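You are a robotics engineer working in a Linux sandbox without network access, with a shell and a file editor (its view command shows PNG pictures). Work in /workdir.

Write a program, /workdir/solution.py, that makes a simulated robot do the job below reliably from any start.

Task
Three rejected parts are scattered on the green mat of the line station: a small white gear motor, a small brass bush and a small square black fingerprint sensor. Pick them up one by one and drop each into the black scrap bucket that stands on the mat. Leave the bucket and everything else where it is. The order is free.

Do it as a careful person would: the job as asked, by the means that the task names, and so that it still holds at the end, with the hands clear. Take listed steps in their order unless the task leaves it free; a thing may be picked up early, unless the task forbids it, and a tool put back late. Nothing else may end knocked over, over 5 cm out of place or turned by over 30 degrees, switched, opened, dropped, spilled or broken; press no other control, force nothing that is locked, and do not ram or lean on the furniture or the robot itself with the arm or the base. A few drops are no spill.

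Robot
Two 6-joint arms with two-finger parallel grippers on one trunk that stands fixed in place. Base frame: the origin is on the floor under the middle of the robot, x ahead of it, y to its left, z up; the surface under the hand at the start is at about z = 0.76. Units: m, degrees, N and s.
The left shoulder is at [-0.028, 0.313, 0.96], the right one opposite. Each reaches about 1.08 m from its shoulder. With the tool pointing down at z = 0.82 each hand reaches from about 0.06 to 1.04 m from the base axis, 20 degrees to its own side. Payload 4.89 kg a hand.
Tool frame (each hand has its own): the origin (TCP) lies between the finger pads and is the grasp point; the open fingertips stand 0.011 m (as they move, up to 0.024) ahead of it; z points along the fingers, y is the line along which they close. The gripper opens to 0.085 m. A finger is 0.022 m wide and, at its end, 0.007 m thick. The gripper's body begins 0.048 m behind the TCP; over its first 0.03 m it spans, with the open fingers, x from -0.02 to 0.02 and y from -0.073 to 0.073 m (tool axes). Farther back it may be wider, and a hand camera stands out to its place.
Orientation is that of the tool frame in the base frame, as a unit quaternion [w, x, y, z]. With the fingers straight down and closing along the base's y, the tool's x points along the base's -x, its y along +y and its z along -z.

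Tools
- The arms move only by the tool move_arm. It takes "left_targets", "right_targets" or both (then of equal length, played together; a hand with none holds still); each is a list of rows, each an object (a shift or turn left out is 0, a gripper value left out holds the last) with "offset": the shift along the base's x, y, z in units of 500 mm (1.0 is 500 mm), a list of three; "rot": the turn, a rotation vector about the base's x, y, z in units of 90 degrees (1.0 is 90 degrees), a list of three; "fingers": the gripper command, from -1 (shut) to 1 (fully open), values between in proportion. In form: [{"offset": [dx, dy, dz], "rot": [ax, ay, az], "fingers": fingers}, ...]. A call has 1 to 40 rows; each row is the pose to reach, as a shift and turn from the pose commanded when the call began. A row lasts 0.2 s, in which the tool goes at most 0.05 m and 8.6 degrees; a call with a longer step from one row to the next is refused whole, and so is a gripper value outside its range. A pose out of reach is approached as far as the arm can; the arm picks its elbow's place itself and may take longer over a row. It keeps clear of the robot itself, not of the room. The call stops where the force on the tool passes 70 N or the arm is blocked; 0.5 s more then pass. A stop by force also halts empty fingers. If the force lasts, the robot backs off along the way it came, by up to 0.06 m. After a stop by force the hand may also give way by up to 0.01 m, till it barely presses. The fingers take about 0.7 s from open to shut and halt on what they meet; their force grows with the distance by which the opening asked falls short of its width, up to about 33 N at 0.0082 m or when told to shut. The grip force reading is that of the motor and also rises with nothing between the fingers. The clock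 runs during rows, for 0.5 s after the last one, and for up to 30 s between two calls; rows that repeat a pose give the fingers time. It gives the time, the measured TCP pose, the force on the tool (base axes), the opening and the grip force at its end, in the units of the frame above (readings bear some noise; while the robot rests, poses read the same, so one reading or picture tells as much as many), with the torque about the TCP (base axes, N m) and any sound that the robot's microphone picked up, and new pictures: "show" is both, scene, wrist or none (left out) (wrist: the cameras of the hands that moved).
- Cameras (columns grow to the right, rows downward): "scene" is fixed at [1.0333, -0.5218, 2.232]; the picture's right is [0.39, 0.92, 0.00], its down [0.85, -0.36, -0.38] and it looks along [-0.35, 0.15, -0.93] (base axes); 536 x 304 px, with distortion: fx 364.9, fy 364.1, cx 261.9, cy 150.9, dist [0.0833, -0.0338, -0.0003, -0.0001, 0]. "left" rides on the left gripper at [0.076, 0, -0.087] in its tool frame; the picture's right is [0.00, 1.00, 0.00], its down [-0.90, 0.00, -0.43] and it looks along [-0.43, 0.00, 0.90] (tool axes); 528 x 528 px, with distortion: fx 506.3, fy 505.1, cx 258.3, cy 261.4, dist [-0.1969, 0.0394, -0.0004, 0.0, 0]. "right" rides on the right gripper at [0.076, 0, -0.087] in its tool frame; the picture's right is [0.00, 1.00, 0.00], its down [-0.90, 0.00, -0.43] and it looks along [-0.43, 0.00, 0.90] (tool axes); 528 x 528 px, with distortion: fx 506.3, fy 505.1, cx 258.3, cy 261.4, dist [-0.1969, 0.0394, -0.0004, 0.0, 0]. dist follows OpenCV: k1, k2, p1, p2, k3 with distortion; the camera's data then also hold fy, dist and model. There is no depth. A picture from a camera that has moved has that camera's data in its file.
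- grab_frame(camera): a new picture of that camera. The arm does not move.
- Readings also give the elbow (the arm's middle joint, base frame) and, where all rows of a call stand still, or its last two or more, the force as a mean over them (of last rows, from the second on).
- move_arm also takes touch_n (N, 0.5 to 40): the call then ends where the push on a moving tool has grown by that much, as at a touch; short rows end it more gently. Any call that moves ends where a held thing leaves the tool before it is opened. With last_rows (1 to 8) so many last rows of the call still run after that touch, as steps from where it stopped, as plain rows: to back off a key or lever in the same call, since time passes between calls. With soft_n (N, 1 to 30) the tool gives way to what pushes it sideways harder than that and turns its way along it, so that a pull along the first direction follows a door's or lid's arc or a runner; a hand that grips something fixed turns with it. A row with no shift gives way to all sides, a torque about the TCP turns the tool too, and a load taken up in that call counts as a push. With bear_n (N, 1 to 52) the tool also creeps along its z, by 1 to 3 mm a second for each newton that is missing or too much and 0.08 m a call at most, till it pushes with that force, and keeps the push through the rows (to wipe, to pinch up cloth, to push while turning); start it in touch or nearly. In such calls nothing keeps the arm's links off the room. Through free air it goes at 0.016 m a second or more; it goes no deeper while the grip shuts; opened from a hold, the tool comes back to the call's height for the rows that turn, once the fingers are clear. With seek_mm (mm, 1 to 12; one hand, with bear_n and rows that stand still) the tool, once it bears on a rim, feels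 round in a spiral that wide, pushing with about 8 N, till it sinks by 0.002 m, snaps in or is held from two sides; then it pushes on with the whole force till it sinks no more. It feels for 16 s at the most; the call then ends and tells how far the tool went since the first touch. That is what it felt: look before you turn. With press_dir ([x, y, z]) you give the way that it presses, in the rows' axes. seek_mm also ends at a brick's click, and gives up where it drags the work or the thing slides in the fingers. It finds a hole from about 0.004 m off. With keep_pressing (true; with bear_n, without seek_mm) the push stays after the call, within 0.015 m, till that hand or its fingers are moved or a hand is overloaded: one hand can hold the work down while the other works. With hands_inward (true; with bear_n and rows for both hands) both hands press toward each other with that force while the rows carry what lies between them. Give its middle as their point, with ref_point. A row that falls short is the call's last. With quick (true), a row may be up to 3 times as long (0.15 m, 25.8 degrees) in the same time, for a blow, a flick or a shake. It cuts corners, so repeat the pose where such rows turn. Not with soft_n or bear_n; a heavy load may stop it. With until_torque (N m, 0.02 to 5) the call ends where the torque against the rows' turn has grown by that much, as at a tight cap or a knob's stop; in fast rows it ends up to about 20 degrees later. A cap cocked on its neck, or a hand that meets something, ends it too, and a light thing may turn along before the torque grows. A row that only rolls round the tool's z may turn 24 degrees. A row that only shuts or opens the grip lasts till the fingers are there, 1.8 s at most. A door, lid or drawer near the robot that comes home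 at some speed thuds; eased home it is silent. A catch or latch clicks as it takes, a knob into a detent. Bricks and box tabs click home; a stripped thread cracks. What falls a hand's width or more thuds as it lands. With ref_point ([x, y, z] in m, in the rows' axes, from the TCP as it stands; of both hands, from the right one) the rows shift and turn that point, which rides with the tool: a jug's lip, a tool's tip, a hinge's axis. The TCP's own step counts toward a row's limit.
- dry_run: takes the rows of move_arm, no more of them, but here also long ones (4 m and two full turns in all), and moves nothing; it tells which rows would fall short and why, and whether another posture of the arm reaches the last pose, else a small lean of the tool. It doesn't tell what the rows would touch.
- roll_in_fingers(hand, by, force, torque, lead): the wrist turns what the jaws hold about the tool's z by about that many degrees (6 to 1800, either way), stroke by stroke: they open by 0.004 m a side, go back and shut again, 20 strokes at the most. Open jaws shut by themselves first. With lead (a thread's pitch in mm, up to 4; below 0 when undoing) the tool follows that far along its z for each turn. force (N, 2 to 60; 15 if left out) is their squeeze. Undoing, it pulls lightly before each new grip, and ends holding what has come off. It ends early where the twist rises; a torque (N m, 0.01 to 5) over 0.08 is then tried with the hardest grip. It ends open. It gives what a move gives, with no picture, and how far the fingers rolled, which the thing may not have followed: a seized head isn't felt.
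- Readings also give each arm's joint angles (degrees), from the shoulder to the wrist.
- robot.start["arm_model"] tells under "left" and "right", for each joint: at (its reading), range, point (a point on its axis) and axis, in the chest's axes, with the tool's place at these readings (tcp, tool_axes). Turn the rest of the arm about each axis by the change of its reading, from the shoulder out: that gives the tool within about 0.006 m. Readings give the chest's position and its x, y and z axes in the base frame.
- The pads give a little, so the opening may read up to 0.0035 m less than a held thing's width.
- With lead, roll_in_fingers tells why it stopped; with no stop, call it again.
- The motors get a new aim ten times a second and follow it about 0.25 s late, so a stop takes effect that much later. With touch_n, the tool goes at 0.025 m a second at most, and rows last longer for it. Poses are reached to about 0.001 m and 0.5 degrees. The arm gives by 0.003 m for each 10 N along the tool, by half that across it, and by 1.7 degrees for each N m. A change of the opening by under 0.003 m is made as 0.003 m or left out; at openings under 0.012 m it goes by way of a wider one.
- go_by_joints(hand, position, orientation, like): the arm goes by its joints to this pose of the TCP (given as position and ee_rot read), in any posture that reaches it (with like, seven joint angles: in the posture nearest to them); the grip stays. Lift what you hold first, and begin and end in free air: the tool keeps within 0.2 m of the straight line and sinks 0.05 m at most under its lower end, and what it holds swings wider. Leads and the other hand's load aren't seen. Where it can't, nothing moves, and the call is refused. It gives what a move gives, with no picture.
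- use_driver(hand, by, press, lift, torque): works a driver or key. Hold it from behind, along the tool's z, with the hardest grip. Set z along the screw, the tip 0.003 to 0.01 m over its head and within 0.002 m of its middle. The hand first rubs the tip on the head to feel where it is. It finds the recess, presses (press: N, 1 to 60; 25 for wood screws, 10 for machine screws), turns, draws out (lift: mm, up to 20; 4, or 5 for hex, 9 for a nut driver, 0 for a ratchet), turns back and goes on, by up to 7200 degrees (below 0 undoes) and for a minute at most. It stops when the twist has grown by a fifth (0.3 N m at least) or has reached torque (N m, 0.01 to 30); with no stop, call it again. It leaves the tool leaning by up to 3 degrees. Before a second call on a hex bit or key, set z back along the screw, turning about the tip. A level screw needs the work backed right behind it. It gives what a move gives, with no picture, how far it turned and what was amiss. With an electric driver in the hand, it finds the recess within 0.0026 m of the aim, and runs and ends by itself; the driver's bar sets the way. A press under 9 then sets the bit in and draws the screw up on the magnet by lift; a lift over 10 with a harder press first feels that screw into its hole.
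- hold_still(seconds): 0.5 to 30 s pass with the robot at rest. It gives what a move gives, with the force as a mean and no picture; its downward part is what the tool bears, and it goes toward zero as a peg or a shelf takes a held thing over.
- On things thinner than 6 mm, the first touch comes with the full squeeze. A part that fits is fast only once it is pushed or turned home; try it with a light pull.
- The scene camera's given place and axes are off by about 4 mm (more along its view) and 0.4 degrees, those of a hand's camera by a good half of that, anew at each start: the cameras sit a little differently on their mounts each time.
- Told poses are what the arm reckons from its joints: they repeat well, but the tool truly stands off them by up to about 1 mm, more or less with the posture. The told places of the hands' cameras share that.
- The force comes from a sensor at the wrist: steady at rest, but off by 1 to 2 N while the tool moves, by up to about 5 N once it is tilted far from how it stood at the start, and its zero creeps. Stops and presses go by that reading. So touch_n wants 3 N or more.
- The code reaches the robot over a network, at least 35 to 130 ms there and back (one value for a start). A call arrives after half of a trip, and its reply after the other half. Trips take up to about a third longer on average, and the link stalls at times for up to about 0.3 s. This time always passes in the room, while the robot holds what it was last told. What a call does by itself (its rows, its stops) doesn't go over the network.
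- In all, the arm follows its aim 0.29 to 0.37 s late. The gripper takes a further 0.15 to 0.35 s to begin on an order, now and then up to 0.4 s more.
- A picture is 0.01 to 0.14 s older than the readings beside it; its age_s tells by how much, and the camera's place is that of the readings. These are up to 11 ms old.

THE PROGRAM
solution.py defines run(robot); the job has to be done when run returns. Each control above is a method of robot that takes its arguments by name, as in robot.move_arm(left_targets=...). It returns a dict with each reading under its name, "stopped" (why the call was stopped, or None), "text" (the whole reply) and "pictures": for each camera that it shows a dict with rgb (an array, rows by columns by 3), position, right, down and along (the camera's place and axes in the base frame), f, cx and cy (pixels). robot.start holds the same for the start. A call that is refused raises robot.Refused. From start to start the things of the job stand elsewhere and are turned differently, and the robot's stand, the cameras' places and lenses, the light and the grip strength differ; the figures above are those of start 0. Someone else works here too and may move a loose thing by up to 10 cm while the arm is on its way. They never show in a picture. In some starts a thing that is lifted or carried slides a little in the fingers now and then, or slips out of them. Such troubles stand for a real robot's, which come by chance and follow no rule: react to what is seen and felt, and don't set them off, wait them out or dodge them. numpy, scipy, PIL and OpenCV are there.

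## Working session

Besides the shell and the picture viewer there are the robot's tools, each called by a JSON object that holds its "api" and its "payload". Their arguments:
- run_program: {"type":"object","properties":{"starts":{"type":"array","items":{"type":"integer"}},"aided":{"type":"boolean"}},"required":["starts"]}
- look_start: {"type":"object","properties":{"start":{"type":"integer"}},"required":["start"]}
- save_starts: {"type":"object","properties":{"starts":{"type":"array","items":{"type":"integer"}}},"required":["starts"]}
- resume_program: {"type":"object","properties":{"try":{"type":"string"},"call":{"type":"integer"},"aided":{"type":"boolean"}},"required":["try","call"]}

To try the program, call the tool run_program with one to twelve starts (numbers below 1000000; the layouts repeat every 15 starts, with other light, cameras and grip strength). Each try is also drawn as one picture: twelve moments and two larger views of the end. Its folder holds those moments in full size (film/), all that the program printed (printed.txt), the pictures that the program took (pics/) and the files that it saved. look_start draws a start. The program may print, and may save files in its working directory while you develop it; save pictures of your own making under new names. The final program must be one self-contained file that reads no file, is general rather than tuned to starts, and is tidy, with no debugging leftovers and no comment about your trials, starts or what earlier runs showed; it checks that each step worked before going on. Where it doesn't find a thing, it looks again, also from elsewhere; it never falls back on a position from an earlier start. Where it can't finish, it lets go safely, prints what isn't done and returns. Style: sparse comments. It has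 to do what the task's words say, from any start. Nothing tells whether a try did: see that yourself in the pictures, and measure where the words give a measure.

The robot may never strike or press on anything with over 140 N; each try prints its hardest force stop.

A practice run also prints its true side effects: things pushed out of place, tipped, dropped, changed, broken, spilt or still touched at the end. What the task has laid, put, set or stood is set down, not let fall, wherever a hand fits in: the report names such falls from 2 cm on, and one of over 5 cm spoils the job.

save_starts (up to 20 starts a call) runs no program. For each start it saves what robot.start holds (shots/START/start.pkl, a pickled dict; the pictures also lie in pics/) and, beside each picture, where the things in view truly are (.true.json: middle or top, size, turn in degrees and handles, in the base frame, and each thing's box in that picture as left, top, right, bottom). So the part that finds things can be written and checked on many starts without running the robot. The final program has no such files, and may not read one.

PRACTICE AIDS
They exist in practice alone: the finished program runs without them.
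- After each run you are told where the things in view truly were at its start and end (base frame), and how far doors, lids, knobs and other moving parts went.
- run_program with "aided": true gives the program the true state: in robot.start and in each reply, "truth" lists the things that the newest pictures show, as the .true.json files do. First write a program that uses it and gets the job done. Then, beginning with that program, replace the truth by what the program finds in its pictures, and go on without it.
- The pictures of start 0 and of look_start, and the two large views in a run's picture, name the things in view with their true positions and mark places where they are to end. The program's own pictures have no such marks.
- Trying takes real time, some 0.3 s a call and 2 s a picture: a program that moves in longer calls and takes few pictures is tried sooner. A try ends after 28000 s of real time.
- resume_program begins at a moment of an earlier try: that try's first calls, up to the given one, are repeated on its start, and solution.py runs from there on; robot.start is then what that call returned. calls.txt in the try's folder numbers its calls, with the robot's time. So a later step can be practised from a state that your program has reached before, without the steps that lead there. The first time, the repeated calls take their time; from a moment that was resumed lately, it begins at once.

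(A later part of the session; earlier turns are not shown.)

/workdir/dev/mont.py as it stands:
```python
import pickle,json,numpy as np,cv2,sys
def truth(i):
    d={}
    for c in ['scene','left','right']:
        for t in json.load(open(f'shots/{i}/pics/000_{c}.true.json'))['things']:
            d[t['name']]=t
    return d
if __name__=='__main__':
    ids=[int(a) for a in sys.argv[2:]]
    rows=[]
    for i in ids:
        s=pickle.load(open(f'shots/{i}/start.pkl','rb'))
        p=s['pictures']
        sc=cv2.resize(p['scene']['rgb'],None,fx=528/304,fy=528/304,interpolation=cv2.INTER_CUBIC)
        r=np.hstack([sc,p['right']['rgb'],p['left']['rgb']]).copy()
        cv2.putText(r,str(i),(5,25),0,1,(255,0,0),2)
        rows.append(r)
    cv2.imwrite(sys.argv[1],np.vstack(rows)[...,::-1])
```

```bash
cd /workdir; ls runs/002_start0 runs/002_start0/*/ | head -60; grep -E "^(right|left) \[" runs/002_start0/printed.txt | cut -c1-75 | sed -n 20,40p; head -c 1500 runs/002_start0/printed.txt; python3 -c "
import pickle,cv2,numpy as np
L=pickle.load(open('runs/002_start0/log.pkl','rb'))
ims=[]
for n,p,r in L:
    im=p['rgb'].copy(); cv2.putText(im,n,(5,20),0,.7,(255,0,0),2); ims.append(im)
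print(len(ims))
cv2.imwrite('dev/a.png',np.vstack([np.hstack(ims[:3]),np.hstack(ims[3:5]+ims[5:6])])[...,::-1])
cv2.imwrite('dev/b.png',np.vstack([np.hstack(ims[6:10]),np.hstack(ims[10:14])])[...,::-1])
"
```

```text
runs/002_start0:
calls.txt
film
film.png
log.pkl
pics
printed.txt
solution.py

runs/002_start0/film/:
00_0s.png
01_6s.png
02_21s.png
03_27s.png
04_33s.png
05_39s.png
06_50s.png
07_56s.png
08_62s.png
09_67s.png
10_79s.png
11_81s.png

runs/002_start0/pics/:
000_left.json
000_left.png
000_right.json
000_right.png
000_scene.json
000_scene.png
005_left.json
005_left.png
008_left.json
008_left.png
011_left.json
011_left.png
014_left.json
014_left.png
016_left.json
016_left.png
019_left.json
019_left.png
021_left.json
021_left.png
027_right.json
027_right.png
029_right.json
029_right.png
034_right.json
034_right.png
036_right.json
036_right.png
039_right.json
039_right.png
063_left.json
063_left.png
065_left.json
065_left.png
right [ 0.5 -0.6  0.8] -> [0.5002, -0.6001, 0.8002] None 0.0852 [0.3, -0.1,
right [ 0.5 -0.6  0.8] -> [0.5001, -0.6002, 0.8001] None 0.0852 [0.2, -0.2,
right [ 0.5   -0.6    0.765] -> [0.4999, -0.6002, 0.7701] stopped in row 2 
right [ 0.5 -0.6  0.8] -> [0.4993, -0.6001, 0.7997] None 0.0852 [-0.6, -0.3
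right [ 0.5 -0.6  0.8] -> [0.5005, -0.6005, 0.7998] None 0.0512 [-0.9, -0.1
right [ 0.5 -0.6  0.8] -> [0.5001, -0.5999, 0.8004] None 0.0512 [-0.7, -0.2
right [ 0.5   -0.6    0.765] -> [0.4999, -0.5999, 0.78] stopped in row 1 (r
right [ 0.5 -0.6  0.8] -> [0.4999, -0.5995, 0.8] None 0.0512 [-1.0, 1.1, -0
right [ 0.5 -0.6  0.8] -> [0.5, -0.5995, 0.8] None 0.0252 [-0.2, 0.7, -0.6]
right [ 0.5 -0.6  0.8] -> [0.5001, -0.6008, 0.7998] None 0.0252 [0.0, 1.1, 
right [ 0.5   -0.6    0.765] -> [0.5, -0.5998, 0.7831] stopped in row 1 (ri
right [ 0.5 -0.6  0.8] -> [0.5, -0.5997, 0.8003] None 0.0252 [0.0, 0.6, -1.
right [ 0.5 -0.6  0.8] -> [0.5005, -0.6009, 0.7994] None 0.0 [-1.7, 0.2, -0
right [ 0.5 -0.6  0.8] -> [0.4997, -0.6003, 0.8005] None 0.0 [-1.5, 0.2, -1
right [ 0.5   -0.6    0.765] -> [0.5002, -0.6, 0.7832] stopped in row 1 (ri
right [ 0.5 -0.6  0.8] -> [0.4997, -0.5994, 0.7999] None 0.0 [-0.8, 1.0, -0
left [ 0.573 -0.024  1.   ] -> [0.5726, -0.0243, 1.0002] None 0.0852 [0.2, 
left [ 0.573 -0.05   0.92 ] -> [0.5727, -0.05, 0.9198] None 0.0852 [0.0, -0
left [ 0.573 -0.05   0.87 ] -> [0.5732, -0.05, 0.8701] None 0.0852 [-0.1, 0
[{'name': 'gear motor', 'centre': [0.573, -0.024, 0.771], 'size': [0.032, 0.064, 0.022], 'yaw': 173.0, 'tilt': 0, 'foot_top_z': [0.76, 0.782]}, {'name': 'scrap bin', 'centre': [0.786, -0.401, 0.895], 'size': [0.24, 0.24, 0.27], 'yaw': 80.0, 'tilt': 0, 'foot_top_z': [0.76, 1.03]}, {'name': 'brass bush', 'centre': [0.471, -0.403, 0.768], 'size': [0.021, 0.021, 0.016], 'yaw': -132.0, 'tilt': 0, 'foot_top_z': [0.76, 0.776]}, {'name': 'fingerprint sensor', 'centre': [0.605, -0.629, 0.766], 'size': [0.022, 0.022, 0.012], 'yaw': -73.0, 'tilt': 0, 'foot_top_z': [0.76, 0.772]}]
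['Refused', 'start']
right [ 0.42 -0.4   1.15] -> [0.4197, -0.3997, 1.1502] None 0.0852 [-1.2, 0.2, -0.2] [-18.6, -21.4, 0.0, 106.0, 84.4, 90.0, -18.7] 2.1
left [ 0.42 -0.1   1.22] -> [0.42, -0.1001, 1.2204] None 0.0852 [0.4, 0.6, 0.2] [43.1, 19.3, 0.0, 55.7, 74.8, 90.1, -46.7] 5.9
time_s: 5.9
left_position: [0.42, -0.1001, 1.2204]
left_ee_rot: [-0.002, 0.707, 0.708, 0.001]
left_ft_force: [0.4, 0.6, 0.2]
left_mean force: [0.39, 0.32, 0.24]
left_wrist_torque: [-0.08, 0.08, 0.01]
left_opening: 0.0852
left_finger_force: 0.1
left_joint angles: [43.1, 19.3, 0.0, 55.7, 74.8, 90.1, -46.7]
left_elbow: [0.158, 0.3189, 1.3611]
right_position: [0.4197, -0.3997, 1.1503]
right_ee_rot: [-0.001, -0.001, 1.0, 0.0]
right_ft_force: [-0.6, -0.2, 0.2]
right_mean force: [-0.94, -0.11, 0.23]
right_wrist_torque: [0.02, -0.09, 0.01]
right_opening: 0.0852
right_finger_force: 0.1
right_joint angles: [-18.6, -21.4, 0.0, 106.0, 84.4, 90.014
```

View /workdir/dev/a.png

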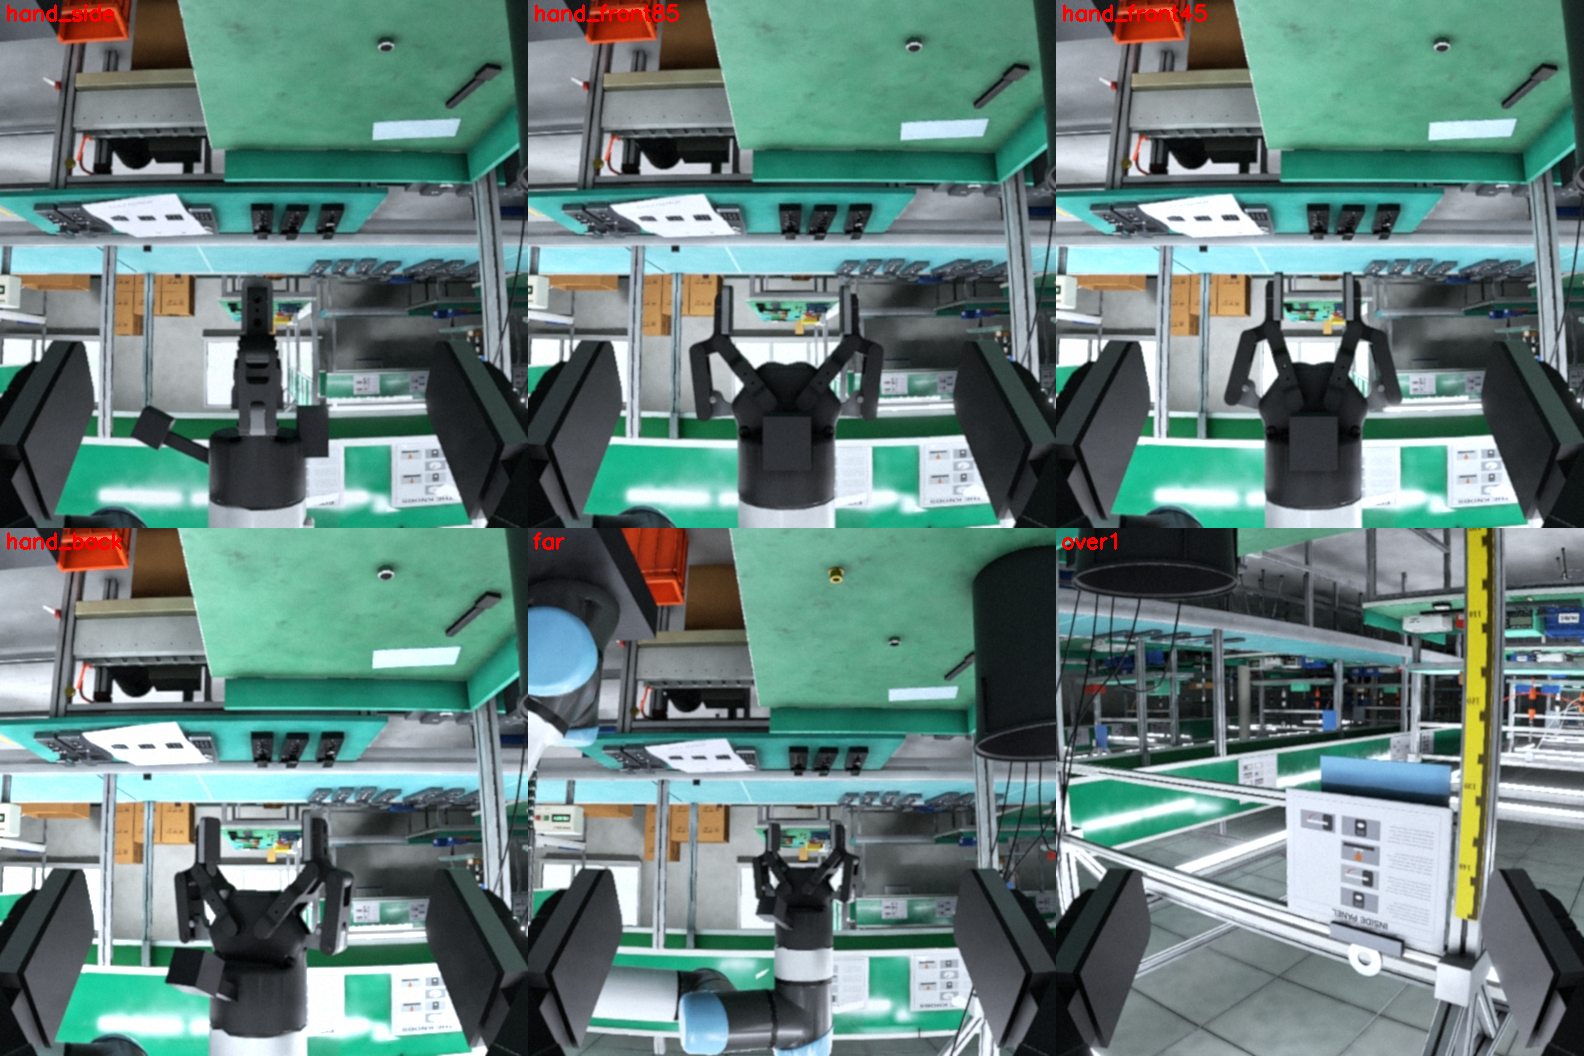

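View /workdir/dev/b.png

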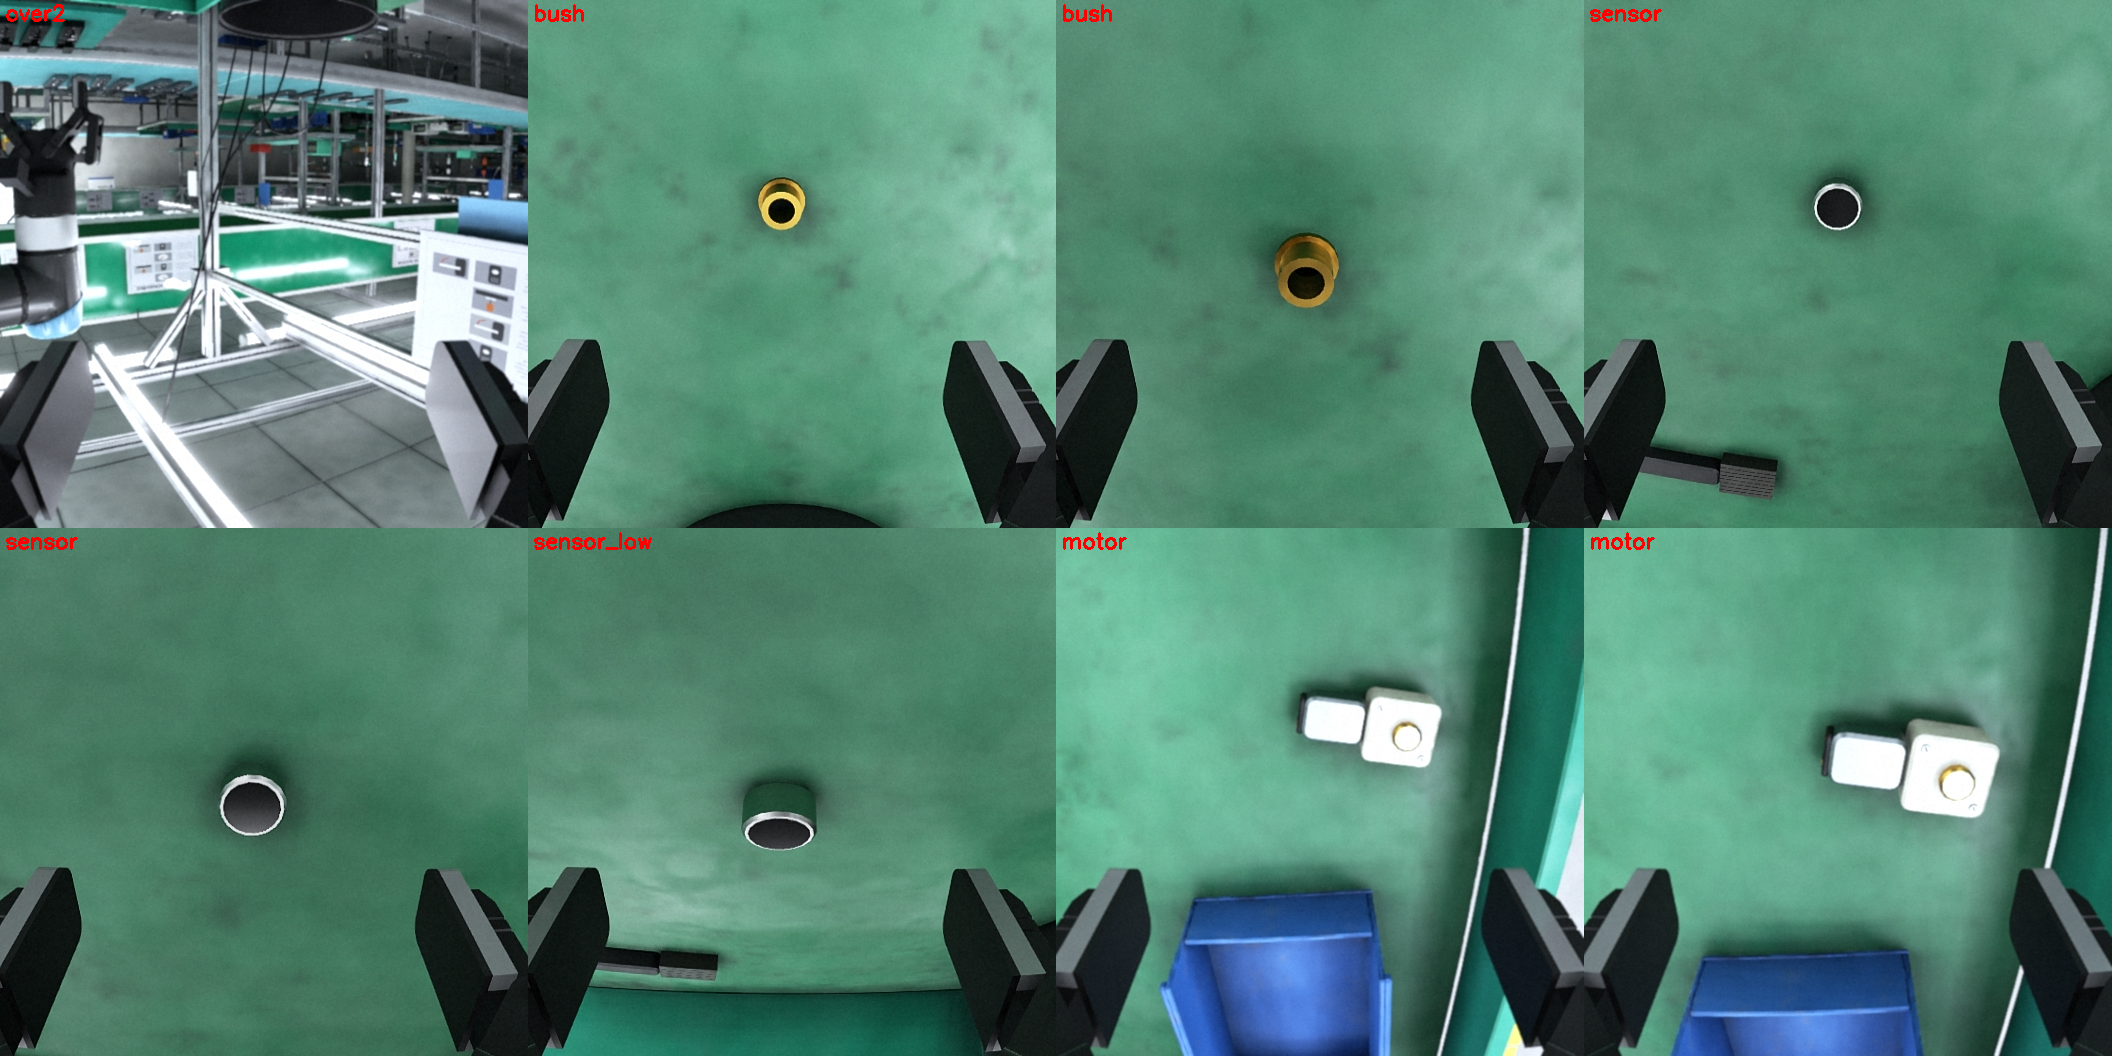

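```bash
cd /workdir; cat > dev/cam.py <<'E'
import numpy as np,cv2,pickle,json
class Cam:
    def __init__(s,p):
        s.rgb=p['rgb']; s.pos=np.array(p['position']); s.R=np.array([p['right'],p['down'],p['along']])
        s.K=np.array([[p['f'],0,p['cx']],[0,p.get('fy',p['f']),p['cy']],[0,0,1]]); s.d=np.array(p['dist'],float)
    def proj(s,P):
        c=(np.asarray(P)-s.pos)@s.R.T; x=c[...,0]/c[...,2]; y=c[...,1]/c[...,2]; r=x*x+y*y
        k1,k2,p1,p2,k3=s.d; g=1+r*(k1+r*(k2+r*k3))
        u=(x*g+2*p1*x*y+p2*(r+2*x*x))*s.K[0,0]+s.K[0,2]; v=(y*g+p1*(r+2*y*y)+2*p2*x*y)*s.K[1,1]+s.K[1,2]
        bad=(c[...,2]<=0)|(r>1.0)
        return np.stack([np.where(bad,-99,u),np.where(bad,-99,v)],-1)
    def ray(s,uv):
        n=cv2.undistortPointsIter(np.asarray(uv,float).reshape(-1,1,2),s.K,s.d,None,None,(3,30,1e-8)).reshape(-1,2)
        return np.c_[n,np.ones(len(n))]@s.R
    def hit(s,uv,z,ax=2):
        r=s.ray(uv); return s.pos+r*((z-s.pos[ax])/r[:,ax])[:,None]
    def warp(s,P):
        uv=s.proj(P).astype(np.float32); return cv2.remap(s.rgb,uv[...,0],uv[...,1],cv2.INTER_LINEAR)
def tri(obs):
    A=np.zeros((3,3));b=np.zeros(3)
    for c,uv in obs:
        r=c.ray([uv])[0]; r/=np.linalg.norm(r); M=np.eye(3)-np.outer(r,r); A+=M; b+=M@c.pos
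    return np.linalg.solve(A,b)
def start(i):
    s=pickle.load(open(f'/workdir/shots/{i}/start.pkl','rb')); return s,{k:Cam(v) for k,v in s['pictures'].items()}
E
python3 - <<'E'
import sys;sys.path.insert(0,'dev')
from cam import *
L=pickle.load(open('runs/002_start0/log.pkl','rb'))
out=[]
for k in (0,1,2):
    c=Cam(L[k][1]); tcp=np.array(L[k][2]['right_position'])
    a,b=np.meshgrid(np.arange(-.11,.11,.0004),np.arange(.18,-.04,-.0004))
    P=np.stack([tcp[0]+a,tcp[1]+0*a,tcp[2]+b],-1)
    im=c.warp(P); im=(255*(im/255)**.6).astype(np.uint8)
    for t in range(-10,19,2):
        x=int((t/100+.11)/.0004); y=int((.18-t/100)/.0004)
        cv2.line(im,(x,0),(x,999),(255,0,0),1); cv2.line(im,(0,y),(999,y),(255,0,0),1)
        cv2.putText(im,str(t),(x,12),0,.4,(255,255,0),1);cv2.putText(im,str(t),(0,y),0,.4,(255,255,0),1)
    out.append(im)
cv2.imwrite('dev/a.png',np.hstack(out)[...,::-1])
c5,c6=Cam(L[5][1]),Cam(L[6][1])
print(c5.pos,c6.pos)
E
```

```text
[0.316  0.2095 1.1999] [0.3487 0.2374 1.2484]
```

View /workdir/dev/a.png

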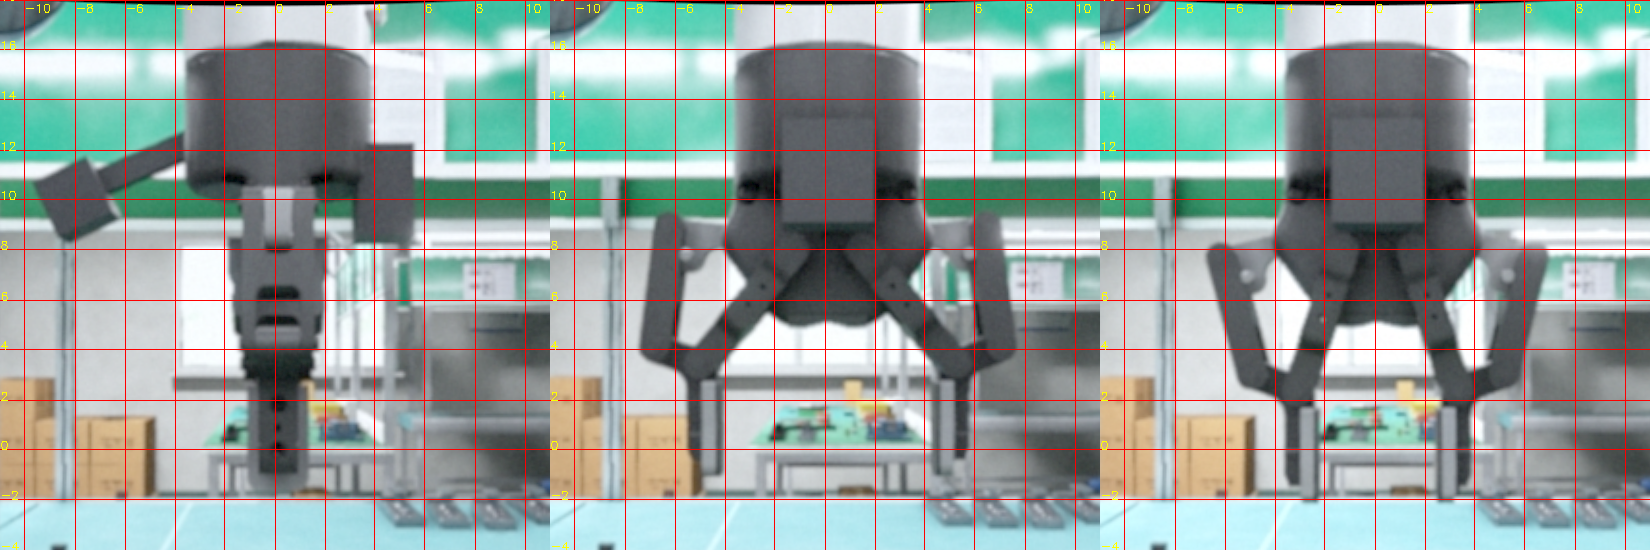

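```bash
cd /workdir; python3 - <<'E'
import sys;sys.path.insert(0,'dev')
from cam import *
out=[]
for i in (4,10,13,9):
    s,cs=start(i)
    res=.002
    X,Y=np.meshgrid(np.arange(.2,1.1,res),np.arange(-1.25,.25,res),indexing='ij')
    P=np.stack([X,Y,0*X+.76],-1)
    im=cs['scene'].warp(P)
    for t in np.arange(-1.2,1.2,.1):
        x=int((t+1.25)/res); y=int((t-.2)/res)
        cv2.line(im,(x,0),(x,999),(255,0,0),1); cv2.line(im,(0,y),(999,y),(255,0,0),1)
        cv2.putText(im,'%.1f'%t,(x,12),0,.4,(255,255,0),1);cv2.putText(im,'%.1f'%t,(0,y),0,.4,(255,255,0),1)
    out.append(im)
cv2.imwrite('dev/a.png',np.vstack([np.hstack(out[:2]),np.hstack(out[2:])])[...,::-1])
out=[]
for i in range(15):
    s,cs=start(i)
    res=.002
    X,Y=np.meshgrid(np.arange(.25,1.1,res),np.arange(-.3,.2,res),indexing='ij')
    P=np.stack([X,Y,0*X+.76],-1)
    im=cs['left'].warp(P)
    for t in np.arange(-1.2,1.2,.1):
        x=int(round((t+.3)/res)); y=int(round((t-.25)/res))
        cv2.line(im,(x,0),(x,999),(255,0,0),1); cv2.line(im,(0,y),(999,y),(255,0,0),1)
        cv2.putText(im,'%.1f'%t,(x,12),0,.4,(255,255,0),1);cv2.putText(im,'%.1f'%t,(0,y),0,.4,(255,255,0),1)
    out.append(im)
out.append(out[0]*0)
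cv2.imwrite('dev/b.png',np.vstack([np.hstack(out[:8]),np.hstack(out[8:])])[...,::-1])
E
```

```text
(no output)
```

View /workdir/dev/a.png

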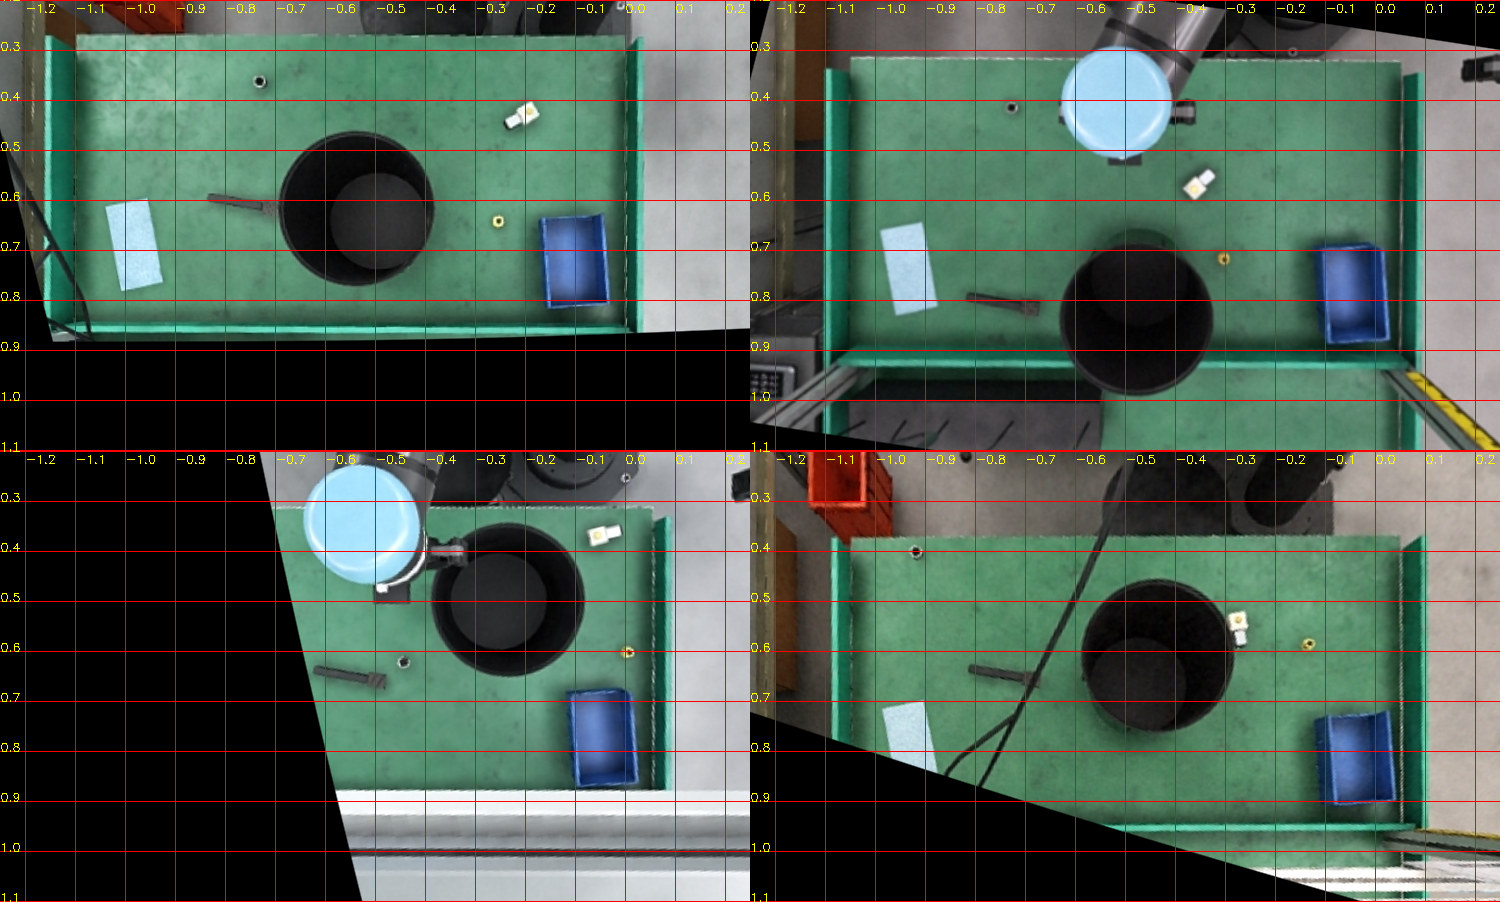

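View /workdir/dev/b.png

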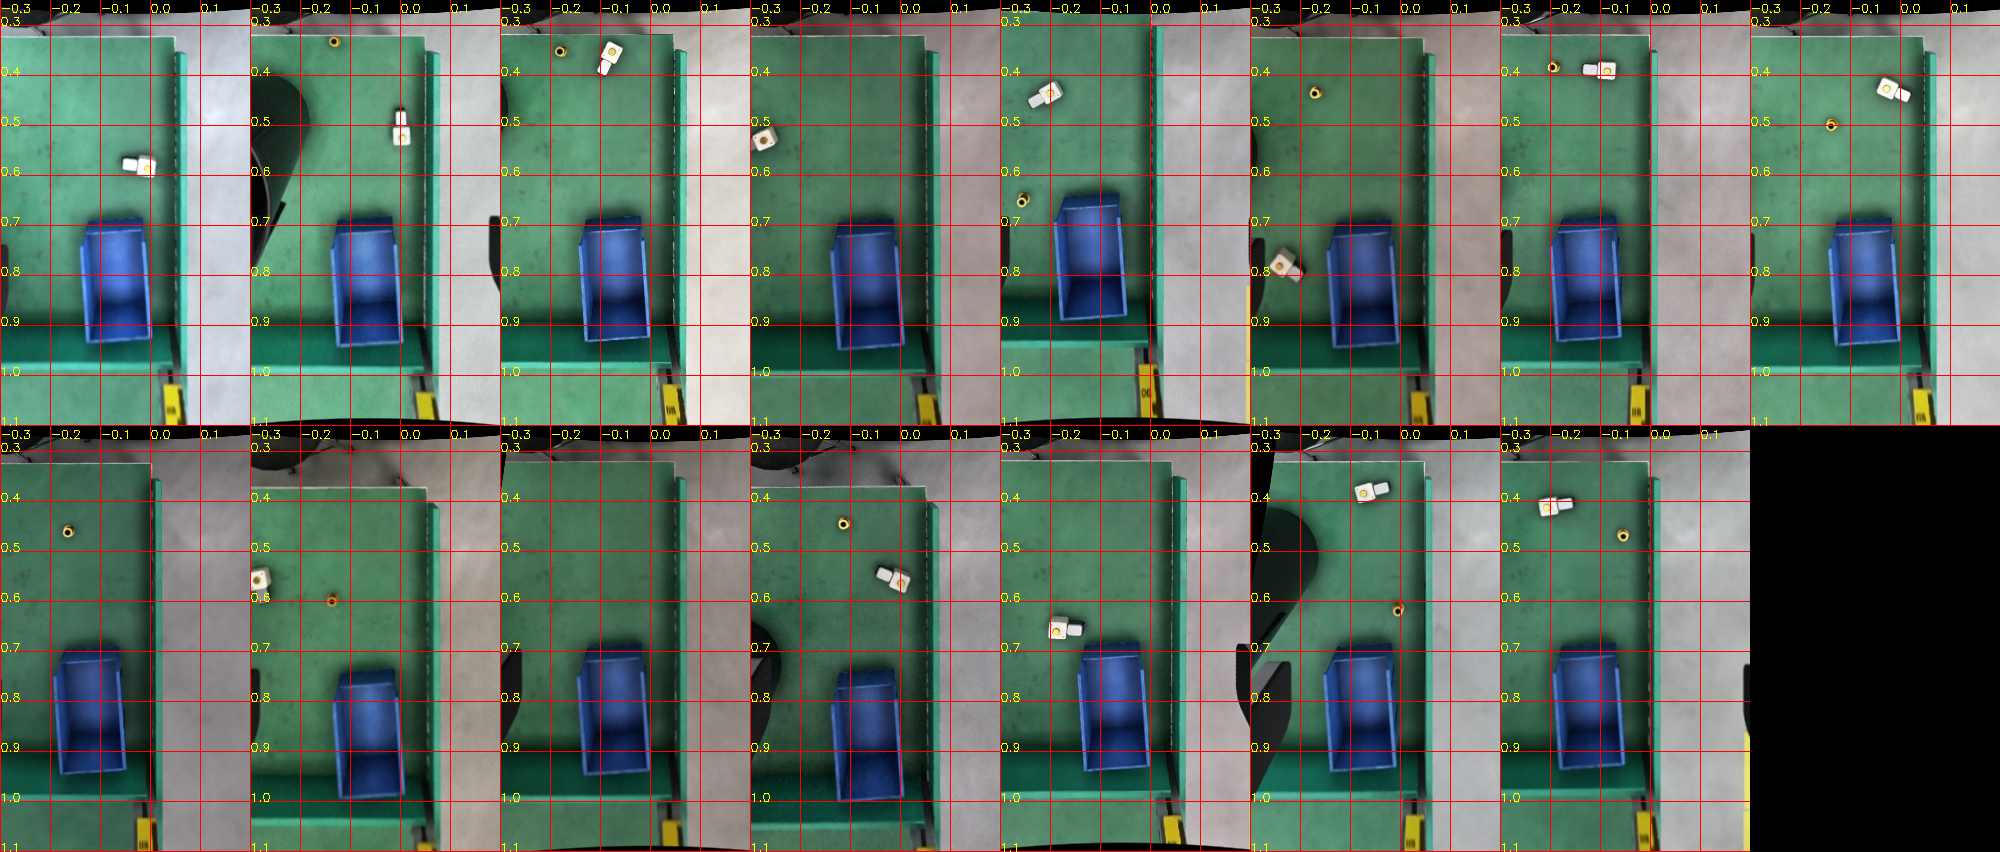

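```bash
cd /workdir; python3 - <<'E'
import sys;sys.path.insert(0,'dev')
from cam import *
L=pickle.load(open('runs/002_start0/log.pkl','rb'))
o1,o2=Cam(L[5][1]),Cam(L[6][1])
def xz(obs):
    A=np.zeros((2,2));b=np.zeros(2)
    for c,uv,dx in obs:
        r=c.ray([uv])[0][[0,2]]; r/=np.linalg.norm(r); M=np.eye(2)-np.outer(r,r); A+=M; b+=M@(c.pos[[0,2]]-[dx,0])
    return np.linalg.solve(A,b)
k=304/528
S={i:start(i)[1]['scene'] for i in range(20)}
print('lamp',xz([(S[4],(465*k,60*k),-.05),(S[6],(465*k,52*k),0),(o2,(170,450),0)]), xz([(S[4],(465*k,60*k),-.05),(S[6],(465*k,52*k),0)]), xz([(S[6],(465*k,52*k),0),(o2,(170,450),0)]))
print('sheet corner',tri([(o1,(231,262)),(o2,(419,231))]))
print('rail low on plane', o1.hit([(100,250),(100,370),(410,200),(330,228)],.9,0))
print('post',o2.hit([(207,100),(210,275)],-1.04,1))
# cables: side view from 'far' and over2 on assumed planes
for y in (-.6,-.75,-.9):
    print(y,np.round(o2.hit([(237,60),(215,180),(190,320),(165,410),(325,60),(315,135)],y,1),3).tolist())
c=S[9]
for z in (1.2,1.4,1.6,1.75): print(z,np.round(c.hit([(385*k,(1500-1056)*k),(415*k,(1320-1056)*k),(422*k,(1180-1056)*k)],z),3).tolist())
c=S[6]
for z in (1.2,1.4,1.6,1.75): print(z,np.round(c.hit([(90*k,(1480-1056)*k),(90*k,(1300-1056)*k),(45*k,(1130-1056)*k)],z),3).tolist())
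# wall heights
s,cs=start(0)
print(cs['left'].hit([(150,456),(150,453),(150,422)],.76))
s,cs=start(10)
print(cs['right'].hit([(110,438),(110,433),(110,403),(410,438),(410,433),(410,403)],.76),cs['right'].pos)
E
```

```text
lamp [0.54326092 1.61345638] [0.60398094 1.6956916 ] [0.5461659  1.61970944]
sheet corner [ 0.88174949 -0.23692121  1.33378668]
rail low on plane [[ 0.9        -0.5639723   1.34630526]
 [ 0.9        -0.59292649  1.59522576]
 [ 0.9         0.0184875   1.23487474]
 [ 0.9        -0.08691568  1.27539733]]
post [[ 0.93122221 -1.04        1.06901244]
 [ 0.93381707 -1.04        1.55394978]]
-0.6 [[0.791, -0.6, 1.054], [0.745, -0.6, 1.274], [0.69, -0.6, 1.53], [0.632, -0.6, 1.701], [0.992, -0.6, 1.032], [0.968, -0.6, 1.186]]
-0.75 [[0.87, -0.75, 1.019], [0.816, -0.75, 1.278], [0.751, -0.75, 1.58], [0.682, -0.75, 1.782], [1.107, -0.75, 0.993], [1.079, -0.75, 1.174]]
-0.9 [[0.949, -0.9, 0.984], [0.887, -0.9, 1.283], [0.812, -0.9, 1.63], [0.733, -0.9, 1.863], [1.222, -0.9, 0.954], [1.19, -0.9, 1.163]]
1.2 [[0.788, -0.684, 1.2], [0.548, -0.576, 1.2], [0.302, -0.495, 1.2]]
1.4 [[0.813, -0.667, 1.4], [0.633, -0.586, 1.4], [0.449, -0.526, 1.4]]
1.6 [[0.838, -0.65, 1.6], [0.719, -0.597, 1.6], [0.597, -0.556, 1.6]]
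1.75 [[0.857, -0.638, 1.75], [0.783, -0.605, 1.75], [0.707, -0.58, 1.75]]
1.2 [[0.738, -0.803, 1.2], [0.523, -0.847, 1.2], [0.281, -0.952, 1.2]]
1.4 [[0.764, -0.702, 1.4], [0.602, -0.736, 1.4], [0.42, -0.815, 1.4]]
1.6 [[0.79, -0.602, 1.6], [0.681, -0.624, 1.6], [0.558, -0.678, 1.6]]
1.75 [[0.81, -0.526, 1.75], [0.741, -0.541, 1.75], [0.663, -0.575, 1.75]]
[[ 0.98114481 -0.2092738   0.76      ]
 [ 0.97355397 -0.20837567  0.76      ]
 [ 0.89958821 -0.19979199  0.76      ]]
[[ 0.97840583 -0.71975122  0.76      ]
 [ 0.96671273 -0.71784933  0.76      ]
 [ 0.90048989 -0.70729716  0.76      ]
 [ 0.97897827 -0.22095649  0.76      ]
 [ 0.96725082 -0.22294246  0.76      ]
 [ 0.90084409 -0.23396272  0.76      ]] [ 0.3658 -0.4753  1.3595]
```

{"api": "save_starts", "payload": {"starts": [20,21,22,23,24,25,26,27,28,29,30,31,32,33,34,35,36,37,38,39]}}

```text
shots/20: start.pkl, pics/000_scene.true.json, pics/000_right.true.json, pics/000_left.true.json
shots/21: start.pkl, pics/000_scene.true.json, pics/000_right.true.json, pics/000_left.true.json
shots/22: start.pkl, pics/000_scene.true.json, pics/000_right.true.json, pics/000_left.true.json
shots/23: start.pkl, pics/000_scene.true.json, pics/000_right.true.json, pics/000_left.true.json
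shots/24: start.pkl, pics/000_scene.true.json, pics/000_right.true.json, pics/000_left.true.json
shots/25: start.pkl, pics/000_scene.true.json, pics/000_right.true.json, pics/000_left.true.json
shots/26: start.pkl, pics/000_scene.true.json, pics/000_right.true.json, pics/000_left.true.json
shots/27: start.pkl, pics/000_scene.true.json, pics/000_right.true.json, pics/000_left.true.json
shots/28: start.pkl, pics/000_scene.true.json, pics/000_right.true.json, pics/000_left.true.json
shots/29: start.pkl, pics/000_scene.true.json, pics/000_right.true.json, pics/000_left.true.json
shots/30: start.pkl, pics/000_scene.true.json, pics/000_right.true.json, pics/000_left.true.json
shots/31: start.pkl, pics/000_scene.true.json, pics/000_right.true.json, pics/000_left.true.json
shots/32: start.pkl, pics/000_scene.true.json, pics/000_right.true.json, pics/000_left.true.json
shots/33: start.pkl, pics/000_scene.true.json, pics/000_right.true.json, pics/000_left.true.json
shots/34: start.pkl, pics/000_scene.true.json, pics/000_right.true.json, pics/000_left.true.json
shots/35: start.pkl, pics/000_scene.true.json, pics/000_right.true.json, pics/000_left.true.json
shots/36: start.pkl, pics/000_scene.true.json, pics/000_right.true.json, pics/000_left.true.json
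shots/37: start.pkl, pics/000_scene.true.json, pics/000_right.true.json, pics/000_left.true.json
shots/38: start.pkl, pics/000_scene.true.json, pics/000_right.true.json, pics/000_left.true.json
shots/39: start.pkl, pics/000_scene.true.json, pics/000_right.true.json, pics/000_left.true.json
```

{"api": "save_starts", "payload": {"starts": [40,41,42,43,44,45,46,47,48,49,50,51,52,53,54,55,56,57,58,59]}}

```text
shots/40: start.pkl, pics/000_scene.true.json, pics/000_right.true.json, pics/000_left.true.json
shots/41: start.pkl, pics/000_scene.true.json, pics/000_right.true.json, pics/000_left.true.json
shots/42: start.pkl, pics/000_scene.true.json, pics/000_right.true.json, pics/000_left.true.json
shots/43: start.pkl, pics/000_scene.true.json, pics/000_right.true.json, pics/000_left.true.json
shots/44: start.pkl, pics/000_scene.true.json, pics/000_right.true.json, pics/000_left.true.json
shots/45: start.pkl, pics/000_scene.true.json, pics/000_right.true.json, pics/000_left.true.json
shots/46: start.pkl, pics/000_scene.true.json, pics/000_right.true.json, pics/000_left.true.json
shots/47: start.pkl, pics/000_scene.true.json, pics/000_right.true.json, pics/000_left.true.json
shots/48: start.pkl, pics/000_scene.true.json, pics/000_right.true.json, pics/000_left.true.json
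shots/49: start.pkl, pics/000_scene.true.json, pics/000_right.true.json, pics/000_left.true.json
shots/50: start.pkl, pics/000_scene.true.json, pics/000_right.true.json, pics/000_left.true.json
shots/51: start.pkl, pics/000_scene.true.json, pics/000_right.true.json, pics/000_left.true.json
shots/52: start.pkl, pics/000_scene.true.json, pics/000_right.true.json, pics/000_left.true.json
shots/53: start.pkl, pics/000_scene.true.json, pics/000_right.true.json, pics/000_left.true.json
shots/54: start.pkl, pics/000_scene.true.json, pics/000_right.true.json, pics/000_left.true.json
shots/55: start.pkl, pics/000_scene.true.json, pics/000_right.true.json, pics/000_left.true.json
shots/56: start.pkl, pics/000_scene.true.json, pics/000_right.true.json, pics/000_left.true.json
shots/57: start.pkl, pics/000_scene.true.json, pics/000_right.true.json, pics/000_left.true.json
shots/58: start.pkl, pics/000_scene.true.json, pics/000_right.true.json, pics/000_left.true.json
shots/59: start.pkl, pics/000_scene.true.json, pics/000_right.true.json, pics/000_left.true.json
```

{"api": "save_starts", "payload": {"starts": [60,61,62,63,64,65,66,67,68,69,70,71,72,73,74,75,76,77,78,79]}}

```text
shots/60: start.pkl, pics/000_scene.true.json, pics/000_right.true.json, pics/000_left.true.json
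shots/61: start.pkl, pics/000_scene.true.json, pics/000_right.true.json, pics/000_left.true.json
shots/62: start.pkl, pics/000_scene.true.json, pics/000_right.true.json, pics/000_left.true.json
shots/63: start.pkl, pics/000_scene.true.json, pics/000_right.true.json, pics/000_left.true.json
shots/64: start.pkl, pics/000_scene.true.json, pics/000_right.true.json, pics/000_left.true.json
shots/65: start.pkl, pics/000_scene.true.json, pics/000_right.true.json, pics/000_left.true.json
shots/66: start.pkl, pics/000_scene.true.json, pics/000_right.true.json, pics/000_left.true.json
shots/67: start.pkl, pics/000_scene.true.json, pics/000_right.true.json, pics/000_left.true.json
shots/68: start.pkl, pics/000_scene.true.json, pics/000_right.true.json, pics/000_left.true.json
shots/69: start.pkl, pics/000_scene.true.json, pics/000_right.true.json, pics/000_left.true.json
shots/70: start.pkl, pics/000_scene.true.json, pics/000_right.true.json, pics/000_left.true.json
shots/71: start.pkl, pics/000_scene.true.json, pics/000_right.true.json, pics/000_left.true.json
shots/72: start.pkl, pics/000_scene.true.json, pics/000_right.true.json, pics/000_left.true.json
shots/73: start.pkl, pics/000_scene.true.json, pics/000_right.true.json, pics/000_left.true.json
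shots/74: start.pkl, pics/000_scene.true.json, pics/000_right.true.json, pics/000_left.true.json
shots/75: start.pkl, pics/000_scene.true.json, pics/000_right.true.json, pics/000_left.true.json
shots/76: start.pkl, pics/000_scene.true.json, pics/000_right.true.json, pics/000_left.true.json
shots/77: start.pkl, pics/000_scene.true.json, pics/000_right.true.json, pics/000_left.true.json
shots/78: start.pkl, pics/000_scene.true.json, pics/000_right.true.json, pics/000_left.true.json
shots/79: start.pkl, pics/000_scene.true.json, pics/000_right.true.json, pics/000_left.true.json
```

{"api": "save_starts", "payload": {"starts": [80,81,82,83,84,85,86,87,88,89,90,91,92,93,94,95,96,97,98,99]}}

```text
shots/80: start.pkl, pics/000_scene.true.json, pics/000_right.true.json, pics/000_left.true.json
shots/81: start.pkl, pics/000_scene.true.json, pics/000_right.true.json, pics/000_left.true.json
shots/82: start.pkl, pics/000_scene.true.json, pics/000_right.true.json, pics/000_left.true.json
shots/83: start.pkl, pics/000_scene.true.json, pics/000_right.true.json, pics/000_left.true.json
shots/84: start.pkl, pics/000_scene.true.json, pics/000_right.true.json, pics/000_left.true.json
shots/85: start.pkl, pics/000_scene.true.json, pics/000_right.true.json, pics/000_left.true.json
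shots/86: start.pkl, pics/000_scene.true.json, pics/000_right.true.json, pics/000_left.true.json
shots/87: start.pkl, pics/000_scene.true.json, pics/000_right.true.json, pics/000_left.true.json
shots/88: start.pkl, pics/000_scene.true.json, pics/000_right.true.json, pics/000_left.true.json
shots/89: start.pkl, pics/000_scene.true.json, pics/000_right.true.json, pics/000_left.true.json
shots/90: start.pkl, pics/000_scene.true.json, pics/000_right.true.json, pics/000_left.true.json
shots/91: start.pkl, pics/000_scene.true.json, pics/000_right.true.json, pics/000_left.true.json
shots/92: start.pkl, pics/000_scene.true.json, pics/000_right.true.json, pics/000_left.true.json
shots/93: start.pkl, pics/000_scene.true.json, pics/000_right.true.json, pics/000_left.true.json
shots/94: start.pkl, pics/000_scene.true.json, pics/000_right.true.json, pics/000_left.true.json
shots/95: start.pkl, pics/000_scene.true.json, pics/000_right.true.json, pics/000_left.true.json
shots/96: start.pkl, pics/000_scene.true.json, pics/000_right.true.json, pics/000_left.true.json
shots/97: start.pkl, pics/000_scene.true.json, pics/000_right.true.json, pics/000_left.true.json
shots/98: start.pkl, pics/000_scene.true.json, pics/000_right.true.json, pics/000_left.true.json
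shots/99: start.pkl, pics/000_scene.true.json, pics/000_right.true.json, pics/000_left.true.json
```

```bash
cd /workdir; python3 - <<'E'
import sys;sys.path.insert(0,'dev')
from cam import *
from mont import truth
tiles={k:[] for k in ('fingerprint sensor','brass bush','gear motor')}
st=[]
for i in range(100):
    s,cs=start(i); T=truth(i)
    for n in ('left','right','scene'):
        c=cs[n]; f=c.rgb.astype(float); g=(f[...,1]>1.15*f[...,0])&(f[...,1]>1.05*f[...,2])&(f[...,1]>60)
        m=np.median(f[g],0); st.append([*m,(m[1]-m[0])/m[1],(m[1]-m[2])/m[1]])
        if n=='scene': continue
        for k in tiles:
            p=np.array(T[k]['centre']); uv=c.proj(p)
            if 15<uv[0]<513 and 15<uv[1]<340:
                h=.045 if k=='gear motor' else .0225
                a,b=np.meshgrid(np.linspace(-h,h,72),np.linspace(-h,h,72),indexing='ij')
                tiles[k].append(c.warp(p+np.stack([a,b,0*a+.003],-1)))
st=np.array(st); print(np.percentile(st,[0,5,50,95,100],axis=0).round(2))
rows=[]
for k,t in tiles.items():
    print(k,len(t)); t=(t+[t[0]*0]*100)[:96]
    rows+= [np.hstack(t[j:j+24]) for j in range(0,96,24)]
cv2.imwrite('dev/a.png',np.vstack(rows)[...,::-1])
E
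```

```text
[[5.2000e+01 9.1000e+01 7.0000e+01 3.2000e-01 1.5000e-01]
 [6.4000e+01 1.0695e+02 8.2000e+01 3.4000e-01 1.7000e-01]
 [8.1000e+01 1.3300e+02 1.0300e+02 3.9000e-01 2.1000e-01]
 [1.0305e+02 1.6510e+02 1.3400e+02 4.3000e-01 2.6000e-01]
 [1.2600e+02 1.9100e+02 1.6000e+02 4.5000e-01 2.8000e-01]]
fingerprint sensor 67
brass bush 150
gear motor 135
```

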